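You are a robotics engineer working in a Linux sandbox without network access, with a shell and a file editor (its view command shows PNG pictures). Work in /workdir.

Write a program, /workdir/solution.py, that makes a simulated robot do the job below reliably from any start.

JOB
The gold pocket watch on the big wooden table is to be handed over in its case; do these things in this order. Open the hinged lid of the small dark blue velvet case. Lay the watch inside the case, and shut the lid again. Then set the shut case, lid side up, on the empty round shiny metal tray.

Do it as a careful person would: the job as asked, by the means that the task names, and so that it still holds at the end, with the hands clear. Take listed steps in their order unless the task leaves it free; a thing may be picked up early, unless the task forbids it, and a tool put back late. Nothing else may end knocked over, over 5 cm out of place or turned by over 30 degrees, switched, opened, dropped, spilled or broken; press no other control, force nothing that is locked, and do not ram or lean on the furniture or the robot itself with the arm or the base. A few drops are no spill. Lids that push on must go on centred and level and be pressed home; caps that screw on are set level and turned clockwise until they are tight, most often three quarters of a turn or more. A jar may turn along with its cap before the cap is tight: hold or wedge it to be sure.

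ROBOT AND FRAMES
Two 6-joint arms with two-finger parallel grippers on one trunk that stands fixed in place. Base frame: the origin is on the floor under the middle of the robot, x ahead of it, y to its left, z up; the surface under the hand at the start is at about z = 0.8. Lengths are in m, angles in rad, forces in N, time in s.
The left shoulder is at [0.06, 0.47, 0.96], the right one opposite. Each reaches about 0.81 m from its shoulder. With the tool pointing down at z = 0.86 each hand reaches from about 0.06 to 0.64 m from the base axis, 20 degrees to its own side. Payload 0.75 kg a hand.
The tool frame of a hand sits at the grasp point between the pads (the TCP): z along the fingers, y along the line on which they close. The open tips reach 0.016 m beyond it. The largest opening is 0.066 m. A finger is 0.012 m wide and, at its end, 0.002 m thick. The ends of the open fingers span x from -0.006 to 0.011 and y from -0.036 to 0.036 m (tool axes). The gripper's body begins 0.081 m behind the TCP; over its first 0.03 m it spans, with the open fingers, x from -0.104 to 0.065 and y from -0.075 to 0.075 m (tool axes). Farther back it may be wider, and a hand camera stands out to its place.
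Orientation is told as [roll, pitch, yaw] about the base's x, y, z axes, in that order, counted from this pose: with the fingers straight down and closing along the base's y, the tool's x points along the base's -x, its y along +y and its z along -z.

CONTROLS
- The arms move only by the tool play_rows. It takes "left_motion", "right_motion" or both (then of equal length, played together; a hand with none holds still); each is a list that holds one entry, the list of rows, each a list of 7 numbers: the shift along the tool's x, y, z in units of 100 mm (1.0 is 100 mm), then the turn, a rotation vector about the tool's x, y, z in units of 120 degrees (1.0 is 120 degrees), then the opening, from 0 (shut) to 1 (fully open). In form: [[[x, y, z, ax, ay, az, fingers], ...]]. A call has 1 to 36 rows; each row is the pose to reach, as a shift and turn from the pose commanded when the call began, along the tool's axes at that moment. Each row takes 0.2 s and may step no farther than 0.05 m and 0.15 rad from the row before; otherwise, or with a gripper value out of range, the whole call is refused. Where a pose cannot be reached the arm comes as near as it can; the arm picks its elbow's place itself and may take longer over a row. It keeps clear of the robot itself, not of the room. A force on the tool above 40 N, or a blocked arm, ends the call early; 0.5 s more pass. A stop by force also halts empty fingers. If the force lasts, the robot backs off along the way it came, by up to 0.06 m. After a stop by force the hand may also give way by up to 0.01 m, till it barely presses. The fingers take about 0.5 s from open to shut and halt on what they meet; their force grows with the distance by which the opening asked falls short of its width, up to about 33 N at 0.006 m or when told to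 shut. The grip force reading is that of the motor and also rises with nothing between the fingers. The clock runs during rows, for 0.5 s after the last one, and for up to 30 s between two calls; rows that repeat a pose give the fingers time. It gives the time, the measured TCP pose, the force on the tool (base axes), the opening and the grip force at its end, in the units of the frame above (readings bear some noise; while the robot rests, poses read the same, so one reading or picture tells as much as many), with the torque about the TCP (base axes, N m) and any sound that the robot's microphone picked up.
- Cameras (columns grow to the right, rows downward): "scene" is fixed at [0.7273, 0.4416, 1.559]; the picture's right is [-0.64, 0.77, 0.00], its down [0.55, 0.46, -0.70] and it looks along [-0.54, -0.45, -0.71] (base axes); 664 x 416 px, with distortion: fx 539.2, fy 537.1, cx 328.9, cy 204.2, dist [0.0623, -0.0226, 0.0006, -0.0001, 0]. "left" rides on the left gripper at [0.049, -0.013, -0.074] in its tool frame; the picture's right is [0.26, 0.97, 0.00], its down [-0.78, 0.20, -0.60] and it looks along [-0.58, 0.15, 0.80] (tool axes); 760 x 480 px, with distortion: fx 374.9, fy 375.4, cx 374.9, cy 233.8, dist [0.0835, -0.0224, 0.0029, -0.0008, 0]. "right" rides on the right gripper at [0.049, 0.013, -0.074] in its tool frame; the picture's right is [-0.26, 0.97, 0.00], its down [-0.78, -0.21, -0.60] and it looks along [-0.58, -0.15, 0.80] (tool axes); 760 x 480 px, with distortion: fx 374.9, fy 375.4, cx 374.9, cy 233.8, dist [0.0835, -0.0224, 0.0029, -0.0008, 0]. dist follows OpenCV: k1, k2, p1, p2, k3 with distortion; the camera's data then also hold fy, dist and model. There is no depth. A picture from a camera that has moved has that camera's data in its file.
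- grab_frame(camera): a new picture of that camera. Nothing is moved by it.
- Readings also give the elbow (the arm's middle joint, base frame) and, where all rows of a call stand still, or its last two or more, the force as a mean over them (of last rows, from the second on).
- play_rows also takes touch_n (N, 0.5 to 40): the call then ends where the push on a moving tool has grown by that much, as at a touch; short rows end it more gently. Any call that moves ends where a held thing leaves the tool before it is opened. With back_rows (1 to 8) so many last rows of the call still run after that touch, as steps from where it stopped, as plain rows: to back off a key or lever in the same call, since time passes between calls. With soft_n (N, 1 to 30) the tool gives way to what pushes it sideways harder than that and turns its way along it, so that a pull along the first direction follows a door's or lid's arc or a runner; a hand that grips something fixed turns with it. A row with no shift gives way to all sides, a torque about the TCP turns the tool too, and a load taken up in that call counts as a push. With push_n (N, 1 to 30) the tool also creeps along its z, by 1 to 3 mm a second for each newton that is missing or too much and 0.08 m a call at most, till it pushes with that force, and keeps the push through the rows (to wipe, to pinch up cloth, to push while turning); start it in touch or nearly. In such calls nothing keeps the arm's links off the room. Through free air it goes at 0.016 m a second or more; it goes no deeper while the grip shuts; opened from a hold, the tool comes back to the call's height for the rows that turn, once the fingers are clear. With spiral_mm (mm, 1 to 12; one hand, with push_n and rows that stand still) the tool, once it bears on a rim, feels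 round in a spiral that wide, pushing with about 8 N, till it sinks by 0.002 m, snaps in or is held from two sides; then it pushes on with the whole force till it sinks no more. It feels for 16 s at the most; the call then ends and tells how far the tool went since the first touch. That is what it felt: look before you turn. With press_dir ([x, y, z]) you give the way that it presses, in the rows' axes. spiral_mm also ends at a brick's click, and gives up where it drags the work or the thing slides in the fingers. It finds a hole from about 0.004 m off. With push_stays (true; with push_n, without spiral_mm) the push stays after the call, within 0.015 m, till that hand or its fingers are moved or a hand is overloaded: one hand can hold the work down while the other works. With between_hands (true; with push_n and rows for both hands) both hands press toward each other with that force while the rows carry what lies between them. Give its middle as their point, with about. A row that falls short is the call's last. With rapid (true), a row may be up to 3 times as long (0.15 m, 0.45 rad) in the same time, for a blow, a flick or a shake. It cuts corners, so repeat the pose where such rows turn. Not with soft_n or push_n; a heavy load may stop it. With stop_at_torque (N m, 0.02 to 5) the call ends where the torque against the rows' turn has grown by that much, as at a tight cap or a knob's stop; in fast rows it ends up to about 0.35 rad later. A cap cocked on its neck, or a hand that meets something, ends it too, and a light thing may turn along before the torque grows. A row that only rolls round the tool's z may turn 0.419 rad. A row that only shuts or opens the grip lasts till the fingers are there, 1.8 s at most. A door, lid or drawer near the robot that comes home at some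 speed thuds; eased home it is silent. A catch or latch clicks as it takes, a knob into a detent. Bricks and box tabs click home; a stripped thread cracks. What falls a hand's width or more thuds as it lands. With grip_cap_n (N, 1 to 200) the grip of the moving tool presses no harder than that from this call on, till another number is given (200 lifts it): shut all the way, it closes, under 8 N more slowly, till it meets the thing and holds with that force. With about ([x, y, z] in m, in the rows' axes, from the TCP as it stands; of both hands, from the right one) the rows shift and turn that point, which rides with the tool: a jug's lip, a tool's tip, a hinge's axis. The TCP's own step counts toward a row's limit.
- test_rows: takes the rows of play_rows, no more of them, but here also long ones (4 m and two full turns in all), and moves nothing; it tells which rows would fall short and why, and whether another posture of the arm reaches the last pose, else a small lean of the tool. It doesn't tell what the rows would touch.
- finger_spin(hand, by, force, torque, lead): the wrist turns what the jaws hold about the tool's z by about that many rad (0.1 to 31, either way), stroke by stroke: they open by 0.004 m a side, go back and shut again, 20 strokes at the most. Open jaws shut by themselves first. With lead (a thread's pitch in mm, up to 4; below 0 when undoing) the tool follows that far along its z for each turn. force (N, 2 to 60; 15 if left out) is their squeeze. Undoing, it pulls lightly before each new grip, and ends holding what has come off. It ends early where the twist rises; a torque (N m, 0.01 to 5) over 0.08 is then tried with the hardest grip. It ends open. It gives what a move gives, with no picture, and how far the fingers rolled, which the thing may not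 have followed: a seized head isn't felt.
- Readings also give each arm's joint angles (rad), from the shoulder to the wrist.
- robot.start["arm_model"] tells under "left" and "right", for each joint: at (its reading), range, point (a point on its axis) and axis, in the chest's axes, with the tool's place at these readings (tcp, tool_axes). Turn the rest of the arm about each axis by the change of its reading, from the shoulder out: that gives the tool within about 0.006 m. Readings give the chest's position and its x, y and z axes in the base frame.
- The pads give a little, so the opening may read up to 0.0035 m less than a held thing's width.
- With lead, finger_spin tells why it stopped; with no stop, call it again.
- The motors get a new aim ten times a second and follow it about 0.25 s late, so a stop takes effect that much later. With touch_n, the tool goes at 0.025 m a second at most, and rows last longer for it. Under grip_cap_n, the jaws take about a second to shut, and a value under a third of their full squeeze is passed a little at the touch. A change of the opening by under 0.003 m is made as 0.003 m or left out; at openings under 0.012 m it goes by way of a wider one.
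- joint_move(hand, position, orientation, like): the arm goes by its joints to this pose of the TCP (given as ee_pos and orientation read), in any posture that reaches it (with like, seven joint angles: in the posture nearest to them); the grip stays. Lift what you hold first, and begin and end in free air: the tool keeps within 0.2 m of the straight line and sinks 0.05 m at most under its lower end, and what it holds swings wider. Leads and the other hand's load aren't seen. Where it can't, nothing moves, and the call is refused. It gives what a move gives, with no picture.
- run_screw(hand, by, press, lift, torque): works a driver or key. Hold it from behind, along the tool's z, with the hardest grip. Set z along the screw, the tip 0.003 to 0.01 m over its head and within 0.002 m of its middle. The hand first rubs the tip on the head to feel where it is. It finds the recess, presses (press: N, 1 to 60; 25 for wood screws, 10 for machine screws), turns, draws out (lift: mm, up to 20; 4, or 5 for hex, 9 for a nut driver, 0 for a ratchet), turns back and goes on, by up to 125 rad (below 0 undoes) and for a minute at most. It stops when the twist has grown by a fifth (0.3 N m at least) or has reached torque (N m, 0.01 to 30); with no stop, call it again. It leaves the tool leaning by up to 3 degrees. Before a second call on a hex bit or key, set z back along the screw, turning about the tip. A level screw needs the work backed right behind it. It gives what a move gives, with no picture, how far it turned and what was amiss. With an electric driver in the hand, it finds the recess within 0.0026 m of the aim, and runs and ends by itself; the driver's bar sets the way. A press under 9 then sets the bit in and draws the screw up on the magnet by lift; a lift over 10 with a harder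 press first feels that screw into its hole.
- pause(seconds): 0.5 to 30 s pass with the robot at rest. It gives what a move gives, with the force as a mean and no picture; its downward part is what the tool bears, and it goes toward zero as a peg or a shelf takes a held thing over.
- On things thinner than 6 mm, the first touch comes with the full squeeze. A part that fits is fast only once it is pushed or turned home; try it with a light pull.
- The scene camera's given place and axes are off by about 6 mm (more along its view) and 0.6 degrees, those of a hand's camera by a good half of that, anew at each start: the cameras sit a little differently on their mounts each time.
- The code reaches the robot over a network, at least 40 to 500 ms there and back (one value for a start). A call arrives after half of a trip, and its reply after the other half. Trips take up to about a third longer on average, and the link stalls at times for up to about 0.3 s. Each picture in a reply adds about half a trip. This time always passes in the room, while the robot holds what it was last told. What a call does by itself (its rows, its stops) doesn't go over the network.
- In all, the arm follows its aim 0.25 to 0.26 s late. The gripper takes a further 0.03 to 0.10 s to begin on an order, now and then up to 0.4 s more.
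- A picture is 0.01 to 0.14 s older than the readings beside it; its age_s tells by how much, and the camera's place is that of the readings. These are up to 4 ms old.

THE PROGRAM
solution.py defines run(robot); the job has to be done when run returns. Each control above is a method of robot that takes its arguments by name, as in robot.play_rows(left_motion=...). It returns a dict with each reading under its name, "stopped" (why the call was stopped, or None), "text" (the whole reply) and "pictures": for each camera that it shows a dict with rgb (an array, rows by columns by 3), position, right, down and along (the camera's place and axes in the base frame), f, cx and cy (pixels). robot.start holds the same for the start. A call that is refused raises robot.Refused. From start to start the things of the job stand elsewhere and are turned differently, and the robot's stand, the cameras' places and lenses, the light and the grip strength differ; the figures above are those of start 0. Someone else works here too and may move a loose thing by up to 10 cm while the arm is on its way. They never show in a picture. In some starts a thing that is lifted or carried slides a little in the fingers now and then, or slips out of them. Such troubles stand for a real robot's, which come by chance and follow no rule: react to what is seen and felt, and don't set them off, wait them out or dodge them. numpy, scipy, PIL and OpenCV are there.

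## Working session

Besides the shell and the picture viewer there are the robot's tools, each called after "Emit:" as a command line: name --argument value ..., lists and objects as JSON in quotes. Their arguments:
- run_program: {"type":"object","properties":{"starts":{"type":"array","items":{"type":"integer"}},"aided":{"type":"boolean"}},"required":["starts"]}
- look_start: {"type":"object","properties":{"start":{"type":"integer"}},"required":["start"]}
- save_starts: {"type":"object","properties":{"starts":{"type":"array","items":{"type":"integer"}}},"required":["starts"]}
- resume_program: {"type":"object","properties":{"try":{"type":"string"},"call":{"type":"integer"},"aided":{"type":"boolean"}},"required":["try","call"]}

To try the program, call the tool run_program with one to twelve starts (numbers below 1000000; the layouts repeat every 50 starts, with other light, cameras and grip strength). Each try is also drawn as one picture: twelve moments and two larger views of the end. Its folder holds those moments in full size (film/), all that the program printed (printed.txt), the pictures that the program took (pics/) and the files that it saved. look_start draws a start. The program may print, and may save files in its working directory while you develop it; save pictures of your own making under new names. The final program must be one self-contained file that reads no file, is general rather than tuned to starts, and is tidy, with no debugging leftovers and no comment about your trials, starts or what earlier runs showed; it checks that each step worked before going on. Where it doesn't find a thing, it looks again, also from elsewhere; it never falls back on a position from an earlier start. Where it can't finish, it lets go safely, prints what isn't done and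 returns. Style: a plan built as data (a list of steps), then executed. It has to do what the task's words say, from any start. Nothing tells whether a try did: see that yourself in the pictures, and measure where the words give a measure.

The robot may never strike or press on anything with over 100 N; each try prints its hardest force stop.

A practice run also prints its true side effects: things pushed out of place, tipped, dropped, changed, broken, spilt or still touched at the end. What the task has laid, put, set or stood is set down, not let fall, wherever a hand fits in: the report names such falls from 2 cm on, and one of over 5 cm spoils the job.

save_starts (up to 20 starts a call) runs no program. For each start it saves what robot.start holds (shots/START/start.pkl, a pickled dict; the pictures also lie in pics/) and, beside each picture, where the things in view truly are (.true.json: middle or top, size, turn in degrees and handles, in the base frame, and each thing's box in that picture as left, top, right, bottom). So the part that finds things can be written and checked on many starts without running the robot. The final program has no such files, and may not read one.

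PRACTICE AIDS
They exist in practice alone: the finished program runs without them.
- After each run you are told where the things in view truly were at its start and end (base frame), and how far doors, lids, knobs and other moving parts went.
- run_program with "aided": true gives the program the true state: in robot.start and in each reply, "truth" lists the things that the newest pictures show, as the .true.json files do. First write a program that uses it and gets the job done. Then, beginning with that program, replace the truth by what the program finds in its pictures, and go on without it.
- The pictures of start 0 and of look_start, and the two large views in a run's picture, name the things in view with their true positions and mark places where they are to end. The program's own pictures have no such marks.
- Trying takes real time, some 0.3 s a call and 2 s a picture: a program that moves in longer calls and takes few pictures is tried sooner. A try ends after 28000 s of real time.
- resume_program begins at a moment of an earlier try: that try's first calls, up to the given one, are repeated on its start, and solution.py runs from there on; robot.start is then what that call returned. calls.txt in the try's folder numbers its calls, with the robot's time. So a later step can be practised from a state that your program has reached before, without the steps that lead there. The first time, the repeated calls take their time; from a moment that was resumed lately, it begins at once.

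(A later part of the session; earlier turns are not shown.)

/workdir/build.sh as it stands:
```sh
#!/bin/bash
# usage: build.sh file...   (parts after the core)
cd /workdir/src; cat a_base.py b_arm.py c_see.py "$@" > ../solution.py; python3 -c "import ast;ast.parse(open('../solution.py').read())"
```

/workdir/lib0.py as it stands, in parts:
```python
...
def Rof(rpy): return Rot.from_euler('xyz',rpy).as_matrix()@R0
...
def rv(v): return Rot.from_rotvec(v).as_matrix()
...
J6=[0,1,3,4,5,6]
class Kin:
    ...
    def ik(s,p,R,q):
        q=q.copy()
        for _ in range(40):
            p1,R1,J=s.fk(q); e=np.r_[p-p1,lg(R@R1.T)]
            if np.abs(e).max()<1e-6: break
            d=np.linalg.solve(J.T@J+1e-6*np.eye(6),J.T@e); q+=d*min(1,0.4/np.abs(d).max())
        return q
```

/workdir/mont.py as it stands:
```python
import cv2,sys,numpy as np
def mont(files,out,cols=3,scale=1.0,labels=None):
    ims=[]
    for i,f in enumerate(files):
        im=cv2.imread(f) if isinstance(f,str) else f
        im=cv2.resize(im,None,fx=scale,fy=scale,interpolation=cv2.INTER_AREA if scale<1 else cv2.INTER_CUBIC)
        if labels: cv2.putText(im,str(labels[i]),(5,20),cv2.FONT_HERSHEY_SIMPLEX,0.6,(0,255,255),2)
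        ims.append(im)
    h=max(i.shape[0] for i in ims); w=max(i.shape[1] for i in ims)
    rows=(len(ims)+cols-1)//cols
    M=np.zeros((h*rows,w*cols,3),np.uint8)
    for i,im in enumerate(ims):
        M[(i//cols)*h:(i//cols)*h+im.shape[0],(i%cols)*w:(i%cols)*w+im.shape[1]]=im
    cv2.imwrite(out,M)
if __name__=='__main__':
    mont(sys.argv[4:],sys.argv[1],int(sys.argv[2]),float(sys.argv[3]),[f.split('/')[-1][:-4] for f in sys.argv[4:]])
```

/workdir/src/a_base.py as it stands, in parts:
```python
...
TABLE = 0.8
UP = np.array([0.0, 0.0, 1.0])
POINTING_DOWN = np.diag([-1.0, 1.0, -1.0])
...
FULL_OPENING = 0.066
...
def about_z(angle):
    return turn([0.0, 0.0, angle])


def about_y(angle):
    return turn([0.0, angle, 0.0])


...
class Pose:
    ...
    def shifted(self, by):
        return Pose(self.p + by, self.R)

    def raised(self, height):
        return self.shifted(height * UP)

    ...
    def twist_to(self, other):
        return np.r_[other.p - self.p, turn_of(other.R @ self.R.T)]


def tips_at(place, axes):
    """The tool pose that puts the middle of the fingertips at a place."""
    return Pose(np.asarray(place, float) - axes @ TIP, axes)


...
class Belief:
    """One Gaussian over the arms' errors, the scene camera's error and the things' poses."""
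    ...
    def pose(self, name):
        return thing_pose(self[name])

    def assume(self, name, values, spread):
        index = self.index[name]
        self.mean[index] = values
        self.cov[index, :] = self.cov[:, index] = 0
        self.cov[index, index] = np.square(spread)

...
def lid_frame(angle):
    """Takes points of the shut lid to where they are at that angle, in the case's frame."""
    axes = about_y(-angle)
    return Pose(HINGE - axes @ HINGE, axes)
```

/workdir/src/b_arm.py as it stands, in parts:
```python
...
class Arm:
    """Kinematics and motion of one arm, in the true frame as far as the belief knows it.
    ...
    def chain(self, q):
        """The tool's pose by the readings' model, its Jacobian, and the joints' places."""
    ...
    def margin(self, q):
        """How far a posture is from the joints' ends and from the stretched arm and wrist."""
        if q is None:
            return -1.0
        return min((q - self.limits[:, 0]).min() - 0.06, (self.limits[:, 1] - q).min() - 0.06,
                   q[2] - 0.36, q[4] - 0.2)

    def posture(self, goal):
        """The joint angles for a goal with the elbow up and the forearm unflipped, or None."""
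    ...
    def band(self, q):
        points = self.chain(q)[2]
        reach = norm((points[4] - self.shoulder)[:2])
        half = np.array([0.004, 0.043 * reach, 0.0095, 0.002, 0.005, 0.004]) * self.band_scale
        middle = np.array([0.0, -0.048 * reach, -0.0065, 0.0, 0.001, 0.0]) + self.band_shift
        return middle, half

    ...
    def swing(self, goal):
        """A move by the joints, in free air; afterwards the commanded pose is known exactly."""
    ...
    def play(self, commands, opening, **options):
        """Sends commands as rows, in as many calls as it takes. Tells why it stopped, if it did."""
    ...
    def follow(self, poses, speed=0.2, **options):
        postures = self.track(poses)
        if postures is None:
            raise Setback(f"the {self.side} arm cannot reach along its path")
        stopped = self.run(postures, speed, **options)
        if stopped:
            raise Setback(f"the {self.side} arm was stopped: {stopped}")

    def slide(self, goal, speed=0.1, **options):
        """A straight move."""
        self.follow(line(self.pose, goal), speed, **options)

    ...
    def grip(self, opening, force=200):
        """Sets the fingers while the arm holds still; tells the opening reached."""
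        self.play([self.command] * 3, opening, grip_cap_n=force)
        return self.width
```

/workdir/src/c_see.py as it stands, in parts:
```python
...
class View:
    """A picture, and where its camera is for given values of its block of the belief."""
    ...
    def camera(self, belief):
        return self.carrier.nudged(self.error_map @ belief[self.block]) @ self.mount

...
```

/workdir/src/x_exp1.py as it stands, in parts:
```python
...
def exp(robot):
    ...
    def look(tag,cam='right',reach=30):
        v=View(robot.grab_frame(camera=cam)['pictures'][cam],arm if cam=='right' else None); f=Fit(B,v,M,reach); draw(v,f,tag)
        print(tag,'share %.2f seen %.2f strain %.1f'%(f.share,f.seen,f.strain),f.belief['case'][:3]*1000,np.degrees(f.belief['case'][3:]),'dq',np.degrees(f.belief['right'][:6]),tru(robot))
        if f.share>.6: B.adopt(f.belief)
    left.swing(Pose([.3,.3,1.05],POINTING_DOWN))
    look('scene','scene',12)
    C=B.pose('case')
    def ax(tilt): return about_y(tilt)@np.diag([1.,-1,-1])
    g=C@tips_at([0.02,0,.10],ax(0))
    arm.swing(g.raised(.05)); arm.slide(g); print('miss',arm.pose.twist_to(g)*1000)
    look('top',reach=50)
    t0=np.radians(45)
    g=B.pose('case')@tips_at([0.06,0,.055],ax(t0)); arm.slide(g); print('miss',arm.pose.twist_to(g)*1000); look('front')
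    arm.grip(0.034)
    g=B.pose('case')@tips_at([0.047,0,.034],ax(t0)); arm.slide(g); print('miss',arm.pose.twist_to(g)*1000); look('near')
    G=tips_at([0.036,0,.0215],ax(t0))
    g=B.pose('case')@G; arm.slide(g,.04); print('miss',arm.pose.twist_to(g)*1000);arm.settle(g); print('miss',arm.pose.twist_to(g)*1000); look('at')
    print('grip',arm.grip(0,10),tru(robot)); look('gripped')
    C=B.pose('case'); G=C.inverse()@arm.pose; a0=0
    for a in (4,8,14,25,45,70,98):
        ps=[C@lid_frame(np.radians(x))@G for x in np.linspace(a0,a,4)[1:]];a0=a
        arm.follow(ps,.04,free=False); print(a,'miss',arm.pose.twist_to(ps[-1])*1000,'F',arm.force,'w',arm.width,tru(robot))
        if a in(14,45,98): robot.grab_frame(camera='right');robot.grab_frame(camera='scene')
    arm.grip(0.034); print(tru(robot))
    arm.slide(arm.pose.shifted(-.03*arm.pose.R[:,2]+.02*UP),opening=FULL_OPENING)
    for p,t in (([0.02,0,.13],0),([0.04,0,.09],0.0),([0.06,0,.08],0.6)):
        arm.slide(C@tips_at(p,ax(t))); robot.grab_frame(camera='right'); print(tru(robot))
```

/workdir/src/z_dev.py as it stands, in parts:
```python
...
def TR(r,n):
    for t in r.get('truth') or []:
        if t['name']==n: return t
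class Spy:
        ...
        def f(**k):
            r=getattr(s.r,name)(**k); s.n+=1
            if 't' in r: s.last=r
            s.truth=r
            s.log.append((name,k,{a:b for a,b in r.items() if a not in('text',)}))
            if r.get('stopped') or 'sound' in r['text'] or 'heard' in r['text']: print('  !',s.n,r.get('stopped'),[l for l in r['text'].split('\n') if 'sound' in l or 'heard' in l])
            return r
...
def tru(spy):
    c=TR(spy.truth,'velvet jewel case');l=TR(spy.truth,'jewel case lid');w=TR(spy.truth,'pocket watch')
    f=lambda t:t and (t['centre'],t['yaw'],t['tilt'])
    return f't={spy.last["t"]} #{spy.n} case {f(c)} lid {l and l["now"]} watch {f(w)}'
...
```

View /workdir/v/a.png

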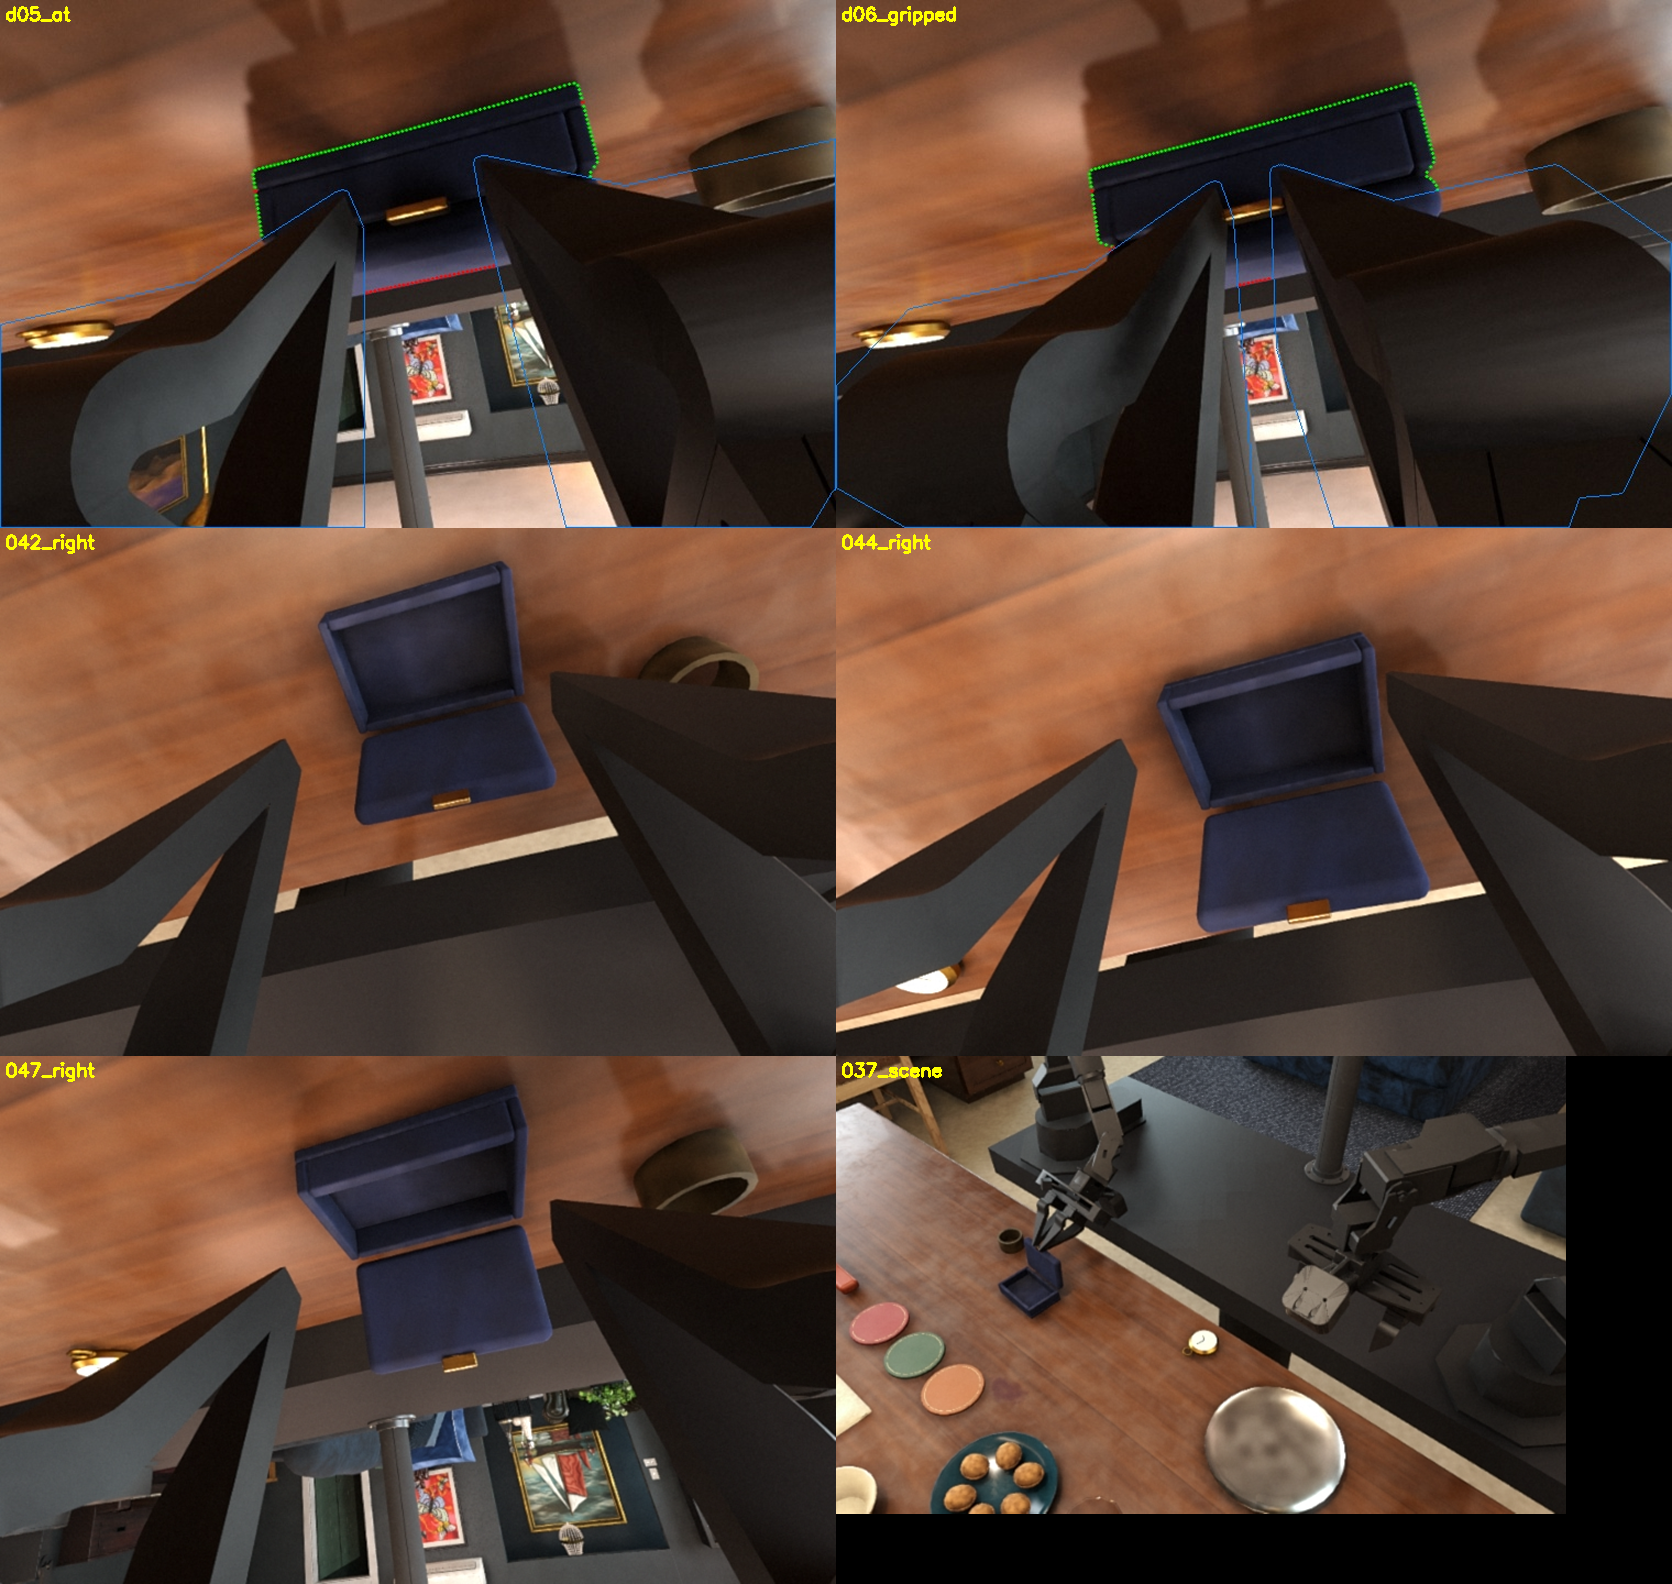

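```bash
cd /workdir
python3 - <<'E'
s=open('/workdir/src/x_exp1.py').read()
i=s.index("    for a in (4,8,14")
s=s[:i]+'''    for a in (15,50,98):
        ps=[C@lid_frame(np.radians(x))@G for x in np.linspace(a0,a,7)[1:]];a0=a
        arm.follow(ps,.06,free=False); print(a,tru(robot))
        if a==50:
            arm.grip(0.03); robot.pause(seconds=2); print('let go',tru(robot)); arm.grip(0,10)
    arm.grip(0.034); print(tru(robot))
    arm.slide(arm.pose.shifted(-.03*arm.pose.R[:,2]+.02*UP),opening=FULL_OPENING)
    B.assume('case',np.r_[B['case'][:6],1.68],[.01,.01,1e-4,1e-4,1e-4,.05,.1])
    for p,t in (([0.02,0,.12],0),([0.04,0,.09],0.0),([0.06,0,.08],0.6)):
        arm.slide(C@tips_at(p,ax(t))); look('open')
    arm.slide(arm.pose.raised(.06))
    robot.extra=[]
    w=np.array(TR(robot.truth,'pocket watch')['centre']);w[2]=TABLE
    for yaw,t,d in((0.9,0,.07),(0.9,0,.04),(0.9,-.5,.04),(0.9,-.9,.03),(2.2,0,.03),(-.5,0,.03)):
        w=np.array(TR(robot.truth,'pocket watch')['centre'])
        R=about_z(yaw)@about_y(t)@POINTING_DOWN
        try: arm.slide(arm.pose.raised(.02));arm.slide(tips_at(w-R[:,2]*d+R[:,0]*.01,R))
        except Setback as e: print(e); continue
        r=robot.grab_frame(camera='right'); v=View(r['pictures']['right'],arm); c=v.camera(B)
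        robot.log.append(('watchview',(c.p,c.R),r))
'''
open('/workdir/src/x_exp2.py','w').write(s.replace("; print('miss',arm.pose.twist_to(g)*1000)",""))
E
sed -i "s/^        print(tag,'share.*/        if tag in('open','gripped') or f.share<.6: print(tag,'share %.2f strain %.1f'%(f.share,f.strain),np.degrees(f.belief['case'][6]).round(1))/" src/x_exp2.py
./build.sh z_dev.py x_exp2.py
```

```text
(no output)
```

Emit:
run_program --starts '[19,24]' --aided true

```text
start 19: the program crashed; ended at 39 s after 23 calls; force stops 0; side effects: jewel case lid is still touched; picture: runs/007_start19/film.png
truly, at the start (base frame, m): jewel case lid middle [0.386, -0.198, 0.829], turned to -0.0 degrees (shut 0.0, open 100.0); pocket watch middle [0.287, -0.163, 0.806], turned -164.0 degrees; jewel case inside top [0.386, -0.198, 0.806], turned -28.0 degrees; velvet jewel case middle [0.386, -0.198, 0.811], turned -28.0 degrees; tarnished salver middle [0.356, 0.24, 0.808], turned -82.0 degrees; napkin ring middle [0.32, -0.45, 0.813], turned 90.0 degrees; juice glass middle [0.6, 0.08, 0.843], turned 90.0 degrees; walnut middle [0.594, -0.059, 0.82], turned -45.0 degrees; walnut middle [0.594, -0.101, 0.82], turned 50.0 degrees; walnut middle [0.63, -0.038, 0.82], turned -78.0 degrees; leather coaster middle [0.575, -0.36, 0.803], turned 90.0 degrees; leather coaster middle [0.575, -0.26, 0.803], turned 90.0 degrees; nut dish middle [0.63, -0.08, 0.81], turned 90.0 degrees; orange half middle [0.63, 0.22, 0.826], turned 90.0 degrees; walnut middle [0.63, -0.122, 0.82], turned 102.0 degrees; walnut middle [0.666, -0.059, 0.82], turned -130.0 degrees
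truly, at the end (base frame, m): jewel case lid middle [0.393, -0.181, 0.849], turned to 46.5 degrees (shut 0.0, open 100.0); pocket watch middle [0.287, -0.163, 0.806], turned -164.0 degrees; jewel case inside top [0.387, -0.194, 0.806], turned -27.0 degrees; velvet jewel case middle [0.387, -0.194, 0.811], turned -27.0 degrees; tarnished salver middle [0.356, 0.24, 0.808], turned -82.0 degrees; leather coaster middle [0.575, -0.26, 0.803], turned 90.0 degrees; walnut middle [0.594, -0.101, 0.82], turned 50.0 degrees; leather coaster middle [0.575, -0.36, 0.803], turned 90.0 degrees; walnut middle [0.594, -0.059, 0.82], turned -45.0 degrees; napkin ring middle [0.32, -0.45, 0.813], turned 90.0 degrees; walnut middle [0.63, -0.122, 0.82], turned 102.0 degrees; nut dish middle [0.63, -0.08, 0.81], turned 90.0 degrees; walnut middle [0.63, -0.038, 0.82], turned -78.0 degrees; walnut middle [0.666, -0.101, 0.82], turned 135.0 degrees; walnut middle [0.666, -0.059, 0.82], turned -130.0 degrees; juice glass middle [0.6, 0.08, 0.843], turned 90.0 degrees
truly, parts that move: jewel case lid turns from 0 (shut) to 100 (open) degrees: -0 at the start, -0 to 46.9 on the way, 46.5 at the end
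grip 0.0157 t=26.0 #17 case ([0.389, -0.195, 0.811], -27.0, 0) lid 0.3 watch ([0.287, -0.163, 0.806], -164.0, 0)
gripped share 0.79 strain 4.6 0.0
15 t=29.2 #19 case ([0.387, -0.195, 0.811], -27.0, 0) lid 12.2 watch ([0.287, -0.163, 0.806], -164.0, 0)
50 t=32.2 #20 case ([0.387, -0.194, 0.811], -27.0, 0) lid 46.9 watch ([0.287, -0.163, 0.806], -164.0, 0)
let go t=36.5 #22 case ([0.388, -0.194, 0.811], -27.0, 0) lid 46.5 watch ([0.287, -0.163, 0.806], -164.0, 0)
Traceback (most recent call last):
  File "solution.py", line 697, in run
    try: exp(robot)
         ~~~^^^^^^^
  File "solution.py", line 727, in exp
    arm.follow(ps,.06,free=False); print(a,tru(robot))
    ~~~~~~~~~~^^^^^^^^^^^^^^^^^^^
  File "solution.py", line 399, in follow
    raise Setback(f"the {self.side} arm cannot reach along its path")
<run_path>.Setback: the right arm cannot reach along its path

start 24: the program crashed; ended at 47 s after 25 calls; force stops 0; side effects: none; picture: runs/007_start24/film.png
truly, at the start (base frame, m): jewel case lid middle [0.352, -0.224, 0.829], turned to -0.0 degrees (shut 0.0, open 100.0); pocket watch middle [0.278, -0.131, 0.806], turned -145.0 degrees; jewel case inside top [0.352, -0.224, 0.806], turned -5.0 degrees; velvet jewel case middle [0.352, -0.224, 0.811], turned -5.0 degrees; tarnished salver middle [0.338, 0.104, 0.808], turned -180.0 degrees; napkin ring middle [0.32, -0.45, 0.813], turned 90.0 degrees; leather coaster middle [0.575, -0.36, 0.803], turned 90.0 degrees; leather coaster middle [0.575, -0.46, 0.803], turned 90.0 degrees; leather coaster middle [0.575, -0.26, 0.803], turned 90.0 degrees; walnut middle [0.594, -0.059, 0.82], turned -45.0 degrees; walnut middle [0.594, -0.101, 0.82], turned 50.0 degrees; juice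 glass middle [0.6, 0.08, 0.843], turned 90.0 degrees; walnut middle [0.63, -0.038, 0.82], turned -78.0 degrees; candle lighter middle [0.565, -0.67, 0.81], turned -90.0 degrees; nut dish middle [0.63, -0.08, 0.81], turned 90.0 degrees; walnut middle [0.63, -0.122, 0.82], turned 102.0 degrees
truly, at the end (base frame, m): jewel case lid middle [0.358, -0.179, 0.852], turned to 95.5 degrees (shut 0.0, open 100.0); pocket watch middle [0.278, -0.131, 0.806], turned -145.0 degrees; jewel case inside top [0.355, -0.218, 0.806], turned -4.0 degrees; velvet jewel case middle [0.355, -0.218, 0.811], turned -4.0 degrees; tarnished salver middle [0.338, 0.104, 0.808], turned -180.0 degrees; leather coaster middle [0.575, -0.26, 0.803], turned 90.0 degrees; walnut middle [0.594, -0.101, 0.82], turned 50.0 degrees; walnut middle [0.594, -0.059, 0.82], turned -45.0 degrees; walnut middle [0.63, -0.122, 0.82], turned 102.0 degrees; napkin ring middle [0.32, -0.45, 0.813], turned 90.0 degrees; nut dish middle [0.63, -0.08, 0.81], turned 90.0 degrees; leather coaster middle [0.575, -0.36, 0.803], turned 90.0 degrees; walnut middle [0.63, -0.038, 0.82], turned -78.0 degrees; walnut middle [0.666, -0.101, 0.82], turned 135.0 degrees; walnut middle [0.666, -0.059, 0.82], turned -130.0 degrees; juice glass middle [0.6, 0.08, 0.843], turned 90.0 degrees
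truly, parts that move: jewel case lid turns from 0 (shut) to 100 (open) degrees: -0 at the start, -0 to 95.5 on the way, 95.5 at the end
grip 0.0156 t=28.4 #17 case ([0.352, -0.224, 0.811], -4.0, 0) lid -0.0 watch ([0.278, -0.131, 0.806], -145.0, 0)
gripped share 0.80 strain 3.5 0.0
15 t=31.4 #19 case ([0.352, -0.224, 0.811], -4.0, 0) lid 12.2 watch ([0.278, -0.131, 0.806], -145.0, 0)
50 t=34.4 #20 case ([0.353, -0.221, 0.813], -4.0, 2) lid 48.5 watch ([0.278, -0.131, 0.806], -145.0, 0)
let go t=38.9 #22 case ([0.353, -0.221, 0.811], -4.0, 0) lid 48.4 watch ([0.278, -0.131, 0.806], -145.0, 0)
98 t=44.8 #24 case ([0.355, -0.218, 0.811], -4.0, 0) lid 95.4 watch ([0.278, -0.131, 0.806], -145.0, 0)
t=46.4 #25 case ([0.355, -0.218, 0.811], -4.0, 0) lid 95.5 watch ([0.278, -0.131, 0.806], -145.0, 0)
Traceback (most recent call last):
  File "solution.py", line 697, in run
    try: exp(robot)
         ~~~^^^^^^^
  File "solution.py", line 731, in exp
    arm.slide(arm.pose.shifted(-.03*arm.pose.R[:,2]+.02*UP),opening=FULL_OPENING)
    ~~~~~~~~~^^^^^^^^^^^^^^^^^^^^^^^^^^^^^^^^^^^^^^^^^^^^^^^^^^^^^^^^^^^^^^^^^^^^
  File "solution.py", line 406, in slide
    self.follow(line(self.pose, goal), speed, **options)
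    ~~~~~~~~~~~^^^^^^^^^^^^^^^^^^^^^^^^^^^^^^^^^^^^^^^^^
  File "solution.py", line 399, in follow
    raise Setback(f"the {self.side} arm cannot reach along its path")
<run_path>.Setback: the right arm cannot reach along its path
```

```bash
cd /workdir
cat > lg.py <<'E'
import pickle,sys,numpy as np
s,log=pickle.load(open(sys.argv[1]+'/log.pkl','rb'))
a,b=int(sys.argv[2]),int(sys.argv[3]);h=sys.argv[4] if len(sys.argv)>4 else 'right'
for i,(n,k,r) in enumerate(log):
    if not a<=i+1<=b: continue
    T={t['name']:t for t in r.get('truth') or []}
    c=T.get('velvet jewel case');w=T.get('pocket watch');l=T.get('jewel case lid')
    print(i+1,n[:4],r.get('t',''),r.get(h+'_ee_pos',''),r.get(h+'_grip_width',''),r.get(h+'_contact_force',''),c and (c['centre'],c['yaw'],c['tilt']),l and l['now'],w and (w['centre'],w['yaw'],w['tilt']))
E
python3 lg.py runs/007_start19 7 18 | cut -c1-130; R=runs/007_start19; python3 - <<'E'
import cv2,numpy as np
from mont import mont
L=[cv2.imread(f'runs/007_start19/{n}.jpg')[40:300,180:600] for n in('d04_near','d05_at')]
L.append(cv2.imread('runs/003_start0/pics/014_left.png')[20:220,290:480]); L[-1]=cv2.resize(L[-1],None,fx=1.6,fy=1.6,interpolation=cv2.INTER_CUBIC)
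L.append(cv2.resize(cv2.imread('runs/006_start0/pics/047_right.png')[280:350,50:150],None,fx=4,fy=4,interpolation=cv2.INTER_CUBIC))
L=[(255*(i/255.)**0.7).astype(np.uint8) for i in L]
mont(L,'v/a.png',2,1.5)
E
```

```text
7 grab     ([0.386, -0.198, 0.811], -28.0, 0) -0.0 ([0.287, -0.163, 0.806], -164.0, 0)
8 play 11.9 [0.3478, -0.2473, 0.8657] 0.034 [2.8, 3.1, 6.5] ([0.386, -0.198, 0.811], -28.0, 0) -0.0 ([0.287, -0.163, 0.806], -164.
9 play 13.9 [0.353, -0.2331, 0.8457] 0.034 [-9.9, -5.6, 4.3] ([0.386, -0.198, 0.811], -28.0, 0) -0.0 ([0.287, -0.163, 0.806], -164
10 grab     ([0.386, -0.198, 0.811], -28.0, 0) -0.0 ([0.287, -0.163, 0.806], -164.0, 0)
11 play 16.2 [0.3592, -0.2262, 0.8324] 0.034 [-10.1, -6.7, 3.5] ([0.386, -0.198, 0.811], -28.0, 0) -0.0 ([0.287, -0.163, 0.806], -
12 play 17.9 [0.3523, -0.227, 0.829] 0.034 [-2.1, 1.2, 3.5] ([0.386, -0.197, 0.811], -28.0, 0) -0.0 ([0.287, -0.163, 0.806], -164.
13 play 19.6 [0.3548, -0.2272, 0.831] 0.034 [-3.4, 0.4, -8.2] ([0.386, -0.197, 0.811], -28.0, 0) -0.0 ([0.287, -0.163, 0.806], -16
14 play 21.3 [0.3579, -0.2257, 0.8321] 0.034 [-1.2, -1.7, -5.7] ([0.386, -0.197, 0.811], -28.0, 0) -0.0 ([0.287, -0.163, 0.806], -
15 play 22.9 [0.3572, -0.2235, 0.8333] 0.034 [-4.8, -0.8, -5.1] ([0.387, -0.196, 0.811], -27.0, 0) -0.0 ([0.287, -0.163, 0.806], -
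16 grab     ([0.387, -0.196, 0.811], -27.0, 0) -0.0 ([0.287, -0.163, 0.806], -164.0, 0)
17 play 26.0 [0.3593, -0.2225, 0.8345] 0.0157 [1.0, -0.3, -0.3] ([0.389, -0.195, 0.811], -27.0, 0) 0.3 ([0.287, -0.163, 0.806], -1
18 grab     ([0.389, -0.195, 0.811], -27.0, 0) 0.3 ([0.287, -0.163, 0.806], -164.0, 0)
```

View /workdir/v/a.png

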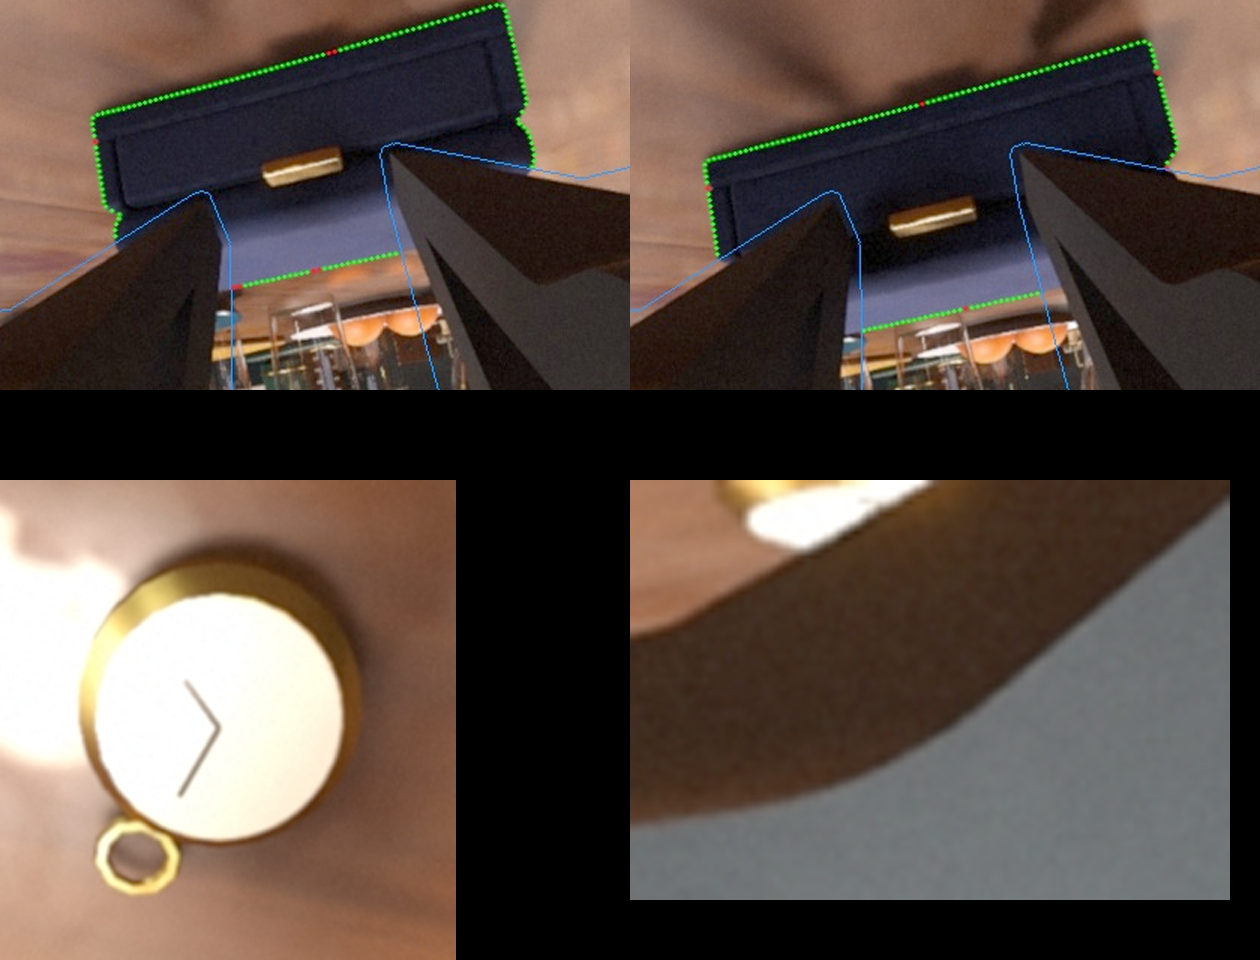

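```bash
cd /workdir; cat > src/x_exp3.py <<'E'
def run(robot0):
    robot=Spy(robot0); B=Belief(); rng=np.random.default_rng(int(robot.start['left_ee_pos'][0]*1e4)); out=[]
    arms={h:Arm(robot,h,B) for h in('left','right')}
    arms['left'].swing(Pose([.3,.45,1.05],POINTING_DOWN)); arms['right'].swing(Pose([.3,-.45,1.05],POINTING_DOWN))
    for h,sg in(('right',-1),('left',1)):
        a=arms[h];n=0
        while n<(11 if h=='right' else 6):
            g=Pose([rng.uniform(.27,.5),sg*rng.uniform(-.1,.35),rng.uniform(.94,.97)],about_z(rng.uniform(-3,3))@about_y(rng.uniform(-.6,.6))@POINTING_DOWN)
            q=a.posture(g)
            if q is None or a.margin(q)<.08: continue
            n+=1
            a.play(list(np.linspace(a.command,q,8)[1:]),FULL_OPENING)
            s=np.array([rng.choice([-1,1]),-1,rng.choice([-1,1]),*rng.choice([-1,1],3)])
            amp=np.array([.035,.07,.05,.03,.035,.03])
            for d in(s,-s):
                q0=a.q;a.play([a.command+d*amp*k for k in(.3,.55,.75,.9,1,1)],FULL_OPENING)
                out.append((h,a.q,a.command-a.q,d,a.q-q0,a.chain(a.q)))
        a.play(list(np.linspace(a.command,a.posture(Pose([.3,.45*sg,1.05],POINTING_DOWN)),8)[1:]),FULL_OPENING)
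    _pk.dump([(h,q,l,d,m,c[0].p,c[0].R,c[1],c[2]) for h,q,l,d,m,c in out],open('band.pkl','wb'))
E
./build.sh z_dev.py x_exp3.py
```

```text
(no output)
```

Emit:
run_program --starts '[19,2]'

```text
start 19: the program ran to its end; ended at 158 s after 57 calls; force stops 0; side effects: none; picture: runs/008_start19/film.png
truly, at the start (base frame, m): jewel case lid middle [0.386, -0.198, 0.829], turned to -0.0 degrees (shut 0.0, open 100.0); pocket watch middle [0.287, -0.163, 0.806], turned -164.0 degrees; jewel case inside top [0.386, -0.198, 0.806], turned -28.0 degrees; velvet jewel case middle [0.386, -0.198, 0.811], turned -28.0 degrees; tarnished salver middle [0.356, 0.24, 0.808], turned -82.0 degrees; napkin ring middle [0.32, -0.45, 0.813], turned 90.0 degrees; juice glass middle [0.6, 0.08, 0.843], turned 90.0 degrees; walnut middle [0.594, -0.059, 0.82], turned -45.0 degrees; walnut middle [0.594, -0.101, 0.82], turned 50.0 degrees; walnut middle [0.63, -0.038, 0.82], turned -78.0 degrees; leather coaster middle [0.575, -0.36, 0.803], turned 90.0 degrees; leather coaster middle [0.575, -0.26, 0.803], turned 90.0 degrees; nut dish middle [0.63, -0.08, 0.81], turned 90.0 degrees; orange half middle [0.63, 0.22, 0.826], turned 90.0 degrees; walnut middle [0.63, -0.122, 0.82], turned 102.0 degrees; walnut middle [0.666, -0.059, 0.82], turned -130.0 degrees
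truly, at the end (base frame, m): jewel case lid middle [0.386, -0.198, 0.829], turned to -0.0 degrees (shut 0.0, open 100.0); pocket watch middle [0.287, -0.163, 0.806], turned -164.0 degrees; jewel case inside top [0.386, -0.198, 0.806], turned -28.0 degrees; velvet jewel case middle [0.386, -0.198, 0.811], turned -28.0 degrees; tarnished salver middle [0.356, 0.24, 0.808], turned -82.0 degrees; napkin ring middle [0.32, -0.45, 0.813], turned 90.0 degrees; leather coaster middle [0.575, -0.46, 0.803], turned 90.0 degrees; leather coaster middle [0.575, -0.36, 0.803], turned 90.0 degrees; candle lighter middle [0.565, -0.67, 0.81], turned -90.0 degrees; lighter trigger middle [0.565, -0.642, 0.823], slid to -0.0 (shut 0.0, open 0.005); orange half middle [0.596, 0.28, 0.826], turned 90.0 degrees; leather coaster middle [0.575, -0.26, 0.803], turned 90.0 degrees; water jug middle [0.64, 0.62, 0.905], turned -70.0 degrees; side plate middle [0.63, 0.26, 0.81], turned 90.0 degrees
truly, parts that move: jewel case lid turns from 0 (shut) to 100 (open) degrees: -0 at the start, -0 to -0 on the way, -0 at the end; lighter trigger slides from 0 (shut) to 5 (open) mm: -0 at the start, -0 to -0 on the way, -0 at the end

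start 2: the program ran to its end; ended at 161 s after 57 calls; force stops 0; side effects: none; picture: runs/008_start2/film.png
truly, at the start (base frame, m): jewel case lid middle [0.498, -0.159, 0.829], turned to -0.0 degrees (shut 0.0, open 100.0); pocket watch middle [0.385, -0.122, 0.806], turned 118.0 degrees; jewel case inside top [0.498, -0.159, 0.806], turned 119.0 degrees; velvet jewel case middle [0.498, -0.159, 0.811], turned 119.0 degrees; tarnished salver middle [0.358, 0.175, 0.808], turned -73.0 degrees; napkin ring middle [0.37, -0.4, 0.813], turned 90.0 degrees; leather coaster middle [0.625, -0.31, 0.803], turned 90.0 degrees; leather coaster middle [0.625, -0.41, 0.803], turned 90.0 degrees; leather coaster middle [0.625, -0.21, 0.803], turned 90.0 degrees; juice glass middle [0.65, 0.13, 0.843], turned 90.0 degrees; candle lighter middle [0.615, -0.62, 0.81], turned -90.0 degrees; walnut middle [0.644, -0.009, 0.82], turned -45.0 degrees; walnut middle [0.644, -0.051, 0.82], turned 50.0 degrees; walnut middle [0.68, 0.012, 0.82], turned -78.0 degrees; nut dish middle [0.68, -0.03, 0.81], turned 90.0 degrees; walnut middle [0.68, -0.072, 0.82], turned 102.0 degrees
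truly, at the end (base frame, m): jewel case lid middle [0.498, -0.159, 0.829], turned to -0.0 degrees (shut 0.0, open 100.0); pocket watch middle [0.385, -0.122, 0.806], turned 118.0 degrees; jewel case inside top [0.498, -0.159, 0.806], turned 119.0 degrees; velvet jewel case middle [0.498, -0.159, 0.811], turned 119.0 degrees; tarnished salver middle [0.358, 0.175, 0.808], turned -73.0 degrees; napkin ring middle [0.37, -0.4, 0.813], turned 90.0 degrees; leather coaster middle [0.625, -0.41, 0.803], turned 90.0 degrees; lighter trigger middle [0.615, -0.592, 0.823], slid to -0.0 (shut 0.0, open 0.005); candle lighter middle [0.615, -0.62, 0.81], turned -90.0 degrees; leather coaster middle [0.625, -0.31, 0.803], turned 90.0 degrees; orange half middle [0.646, 0.33, 0.826], turned 90.0 degrees
truly, parts that move: jewel case lid turns from 0 (shut) to 100 (open) degrees: -0 at the start, -0 to -0 on the way, -0 at the end; lighter trigger slides from 0 (shut) to 5 (open) mm: -0 at the start, -0 to -0 on the way, -0 at the end
```

```bash
cd /workdir
cat > an7.py <<'E'
import pickle,numpy as np
np.set_printoptions(precision=1,suppress=True,linewidth=200)
for st in(19,2):
  D=pickle.load(open(f'runs/008_start{st}/band.pkl','rb'))
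  for h in('right','left'):
    d=[x for x in D if x[0]==h];H=[];M=[];G=[]
    for a,b in zip(d[::2],d[1::2]):
        H.append((a[2]-b[2])*a[3]/2*1000);M.append((a[2]+b[2])/2*1000)
        _,q,l,dd,m,p,R,J,P=a
        com=[(P[1]+P[2])/2,(P[2]+P[4])/2,P[4]+R[:,2]*.08];ms=[1,1,1]
        g=lambda j,k:np.cross(com[k]-P[j],[0,0,-1])@J[3:,j]
        G.append([g(1,0),g(1,1),g(1,2),g(2,1),g(2,2),g(3,2),g(4,2),np.hypot(*(P[4]-P[1])[:2])])
    H=np.array(H);M=np.array(M);G=np.array(G)
    print(st,h,'half',H.mean(0),H.std(0),'mid',M.mean(0),M.std(0))
    for j,f in((1,G[:,7]),(1,G[:,:3]@[.8,.8,1]),(2,G[:,3:5]@[.6,1]),(3,G[:,5]),(4,G[:,6])):
        a=np.polyfit(abs(f),H[:,j],1);b=np.polyfit(f,M[:,j],1)
        print('   j',j+1,'f %.2f..%.2f'%(f.min(),f.max()),'half',a,'%.1f'%np.std(np.polyval(a,abs(f))-H[:,j]),'mid',b,'%.1f'%np.std(np.polyval(b,f)-M[:,j]))
E
python3 an7.py | sed 's/  */ /g'
```

```text
19 right half [ 3.3 18.6 8.1 3.2 3.8 2.3] [1.4 3.1 3. 1.7 2.6 2.5] mid [ -0.1 -22.8 -5.8 -0.3 -0. -0.1] [1.3 4.8 2.8 2.5 1.8 2.2]
 j 2 f 0.27..0.54 half [29.4 5.7] 2.2 mid [-55.5 1.8] 2.2
 j 2 f 0.40..0.97 half [14.7 7.8] 2.1 mid [-26.9 -2.9] 2.1
 j 3 f 0.35..0.41 half [-64.7 32.6] 2.7 mid [-36.1 7.8] 2.7
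 j 4 f -0.01..0.03 half [103.3 1.9] 1.5 mid [-151.7 1. ] 1.5
 j 5 f -0.03..0.02 half [126.6 1.6] 2.5 mid [11.6 -0. ] 1.8
19 left half [ 3.1 18. 6.9 2.4 4.5 1.7] [1.1 1.4 2.6 0.9 2.9 1.4] mid [ -0.4 -20.6 -6.4 0.6 0.4 -0.9] [1.1 3.1 1.4 1.8 2. 2.1]
 j 2 f 0.35..0.47 half [25.4 7.3] 0.9 mid [-70.8 9. ] 1.5
 j 2 f 0.55..0.80 half [10.8 10.6] 1.0 mid [-34.5 3. ] 1.1
 j 3 f 0.35..0.39 half [109.2 -33.7] 2.3 mid [ 29.4 -17.3] 1.4
 j 4 f -0.03..0.01 half [22.9 2.2] 0.9 mid [-120.5 -0.2] 1.1
 j 5 f -0.03..0.01 half [-172.4 5.9] 2.3 mid [68. 0.8] 1.8
2 right half [ 1.9 19.9 4.6 2.6 3.5 2.7] [1. 4. 3.5 1.4 3. 1.7] mid [ -0.3 -22.7 -6.5 -0.1 0.1 -0.7] [1.4 5. 2.4 2.2 1.9 1.8]
 j 2 f 0.33..0.54 half [40.8 1.4] 2.5 mid [-59.9 4.4] 1.9
 j 2 f 0.47..0.97 half [19. 5.4] 2.5 mid [-27.9 -1.4] 1.7
 j 3 f 0.35..0.40 half [-96.9 42.1] 3.1 mid [ 22.1 -15. ] 2.4
 j 4 f -0.02..0.03 half [13.3 2.4] 1.4 mid [-109.6 -0.5] 1.2
 j 5 f -0.02..0.02 half [-161.8 5.2] 2.8 mid [-54.4 0.3] 1.8
2 left half [ 3.1 15.3 8.9 3.3 3.4 1.4] [1.1 2.2 2.6 2. 1.9 2.9] mid [ 0. -17.6 -6.2 1.2 -0.2 -0.1] [1.8 3.6 1.7 2. 1.1 1.4]
 j 2 f 0.27..0.45 half [16.7 9.3] 1.9 mid [-53. 1.5] 1.1
 j 2 f 0.37..0.75 half [10.5 9.3] 1.7 mid [-27.5 -1.9] 0.6
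 j 3 f 0.37..0.40 half [-102.6 48.3] 2.3 mid [ 57.3 -28.2] 1.5
 j 4 f -0.02..0.00 half [78.1 2.3] 1.9 mid [-137.7 -0.2] 1.4
 j 5 f -0.02..0.04 half [-142.8 6.2] 1.3 mid [-37.7 0.1] 0.8
```

```bash
cd /workdir; cat > an8.py <<'E'
from lib0 import *
import sys
np.set_printoptions(precision=0,suppress=True,linewidth=200)
s,log=pickle.load(open(sys.argv[1]+'/log.pkl','rb'));h=sys.argv[4] if len(sys.argv)>4 else 'right'
K=Kin(s,h);p=R=None;qp=qcp=None
for i,(n,k,r) in enumerate(log):
    if n=='joint_move' and k['hand']==h: p=np.array(k['position']);R=Rof(k['orientation']);first=None
    elif n=='play_rows' and h+'_motion' in k:
        rows=np.array(k[h+'_motion'][0]);f=rows[0];first=(p+R@f[:3]*.1,R@rv(f[3:6]*2.0944));w=rows[-1];p=p+R@w[:3]*.1;R=R@rv(w[3:6]*2.0944)
    else: continue
    q=K.ik(np.array(r[h+'_ee_pos']),Rof(r[h+'_orientation']),np.array(r[h+'_joint angles'])[J6]);qc=K.ik(p,R,q)
    if qp is not None and int(sys.argv[2])<=i+1<=int(sys.argv[3]) and first:
        q1=K.ik(*first,qp);print(i+1,'takeup',(q1-qcp)*1000,'want',(qc-q1)*1000,'got',(q-qp)*1000,'lag',(qc-q)*1000)
    qp=q;qcp=qc
print(q*57.3)
E
python3 an8.py runs/007_start19 4 17 | sed 's/  */ /g;s/\. / /g';python3 an8.py runs/007_start24 9 17 | sed 's/  */ /g;s/\. / /g'
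```

```text
4 takeup [ 0 -0 1 -0 2 3.] want [ 4 51 101 0 -157 -7.] got [ 7 49 105 -3 -159 -4.] lag [-0 -1 -1 3 -2 -7.]
6 takeup [ -7 -36 1 -1 -0 1.] want [ -256 -176 781 1629 -686 -1762.] got [ -259 -218 775 1606 -696 -1740.] lag [ -4 5 6 25 7 -28.]
8 takeup [0 0 0 0 0 0.] want [ 0 0 -0 0 0 -0.] got [ -3 4 1 12 6 -16.] lag [ -1 1 5 13 1 -12.]
9 takeup [ 4 -1 -19 8 6 -11.] want [ 29 99 -30 129 1 -119.] got [ 34 101 -29 168 4 -159.] lag [ -2 -2 -16 -19 4 16.]
11 takeup [ 1 0 0 8 -9 -8.] want [ 20 61 -29 55 -6 -41.] got [ 18 62 -37 35 -14 -28.] lag [ 1 -3 -8 9 3 -6.]
12 takeup [-0 0 18 -4 4 2.] want [ 2 -0 8 22 8 -15.] got [ 6 0 21 31 5 -22.] lag [-3 -3 -2 -4 10 3.]
13 takeup [ -4 1 -10 -5 -1 13.] want [ -3 -24 -12 -9 3 6.] got [ -9 -0 -6 -17 10 18.] lag [ -1 -26 -18 -2 2 4.]
14 takeup [ 4 1 1 6 -4 -5.] want [ 6 -1 -6 8 -7 -13.] got [ 5 1 -5 24 -9 -25.] lag [ 3 -27 -18 -12 1 11.]
15 takeup [-0 1 0 -4 -0 5.] want [ 0 -1 -0 -15 7 12.] got [ 1 -1 -10 -50 4 42.] lag [ 2 -26 -8 19 3 -15.]
17 takeup [0 0 0 0 0 0.] want [-0 -0 -0 -0 0 0.] got [ 0 1 -4 12 1 -11.] lag [ 2 -27 -4 7 2 -4.]
[ 42 23 92 -5 71 -19.]
9 takeup [ 7 1 -1 1 -11 -5.] want [ 28 70 4 76 -52 -63.] got [ 32 66 7 80 -58 -67.] lag [ 0 2 -1 -2 2 4.]
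11 takeup [ 1 -1 -18 1 -1 -1.] want [ 37 53 -14 59 -27 -34.] got [ 35 58 -20 55 -24 -34.] lag [ 3 -3 -13 3 -2 3.]
12 takeup [ -0 -23 15 -1 1 0.] want [ 2 -4 6 5 -2 -2.] got [ 2 -0 3 4 -1 2.] lag [ 2 -30 5 4 -2 -1.]
13 takeup [ 0 4 -0 -0 1 4.] want [-0 -4 3 1 -1 -4.] got [0 1 2 1 1 0.] lag [ 2 -31 6 4 -2 -1.]
14 takeup [ 1 5 -2 -1 1 4.] want [-1 -5 2 1 -1 -4.] got [-0 -1 4 5 1 -5.] lag [ 2 -30 2 -1 -3 4.]
15 takeup [ 0 4 -17 -3 2 -0.] want [-0 -4 -2 -5 -2 9.] got [ -0 -0 -7 -11 -1 14.] lag [ 2 -30 -11 3 -2 -1.]
17 takeup [0 0 0 0 0 0.] want [ 0 -0 -0 -0 -0 0.] got [ 2 -1 -1 -3 -2 -2.] lag [ 1 -29 -10 6 -0 1.]
[ 57 51 57 -27 117 -30.]
```

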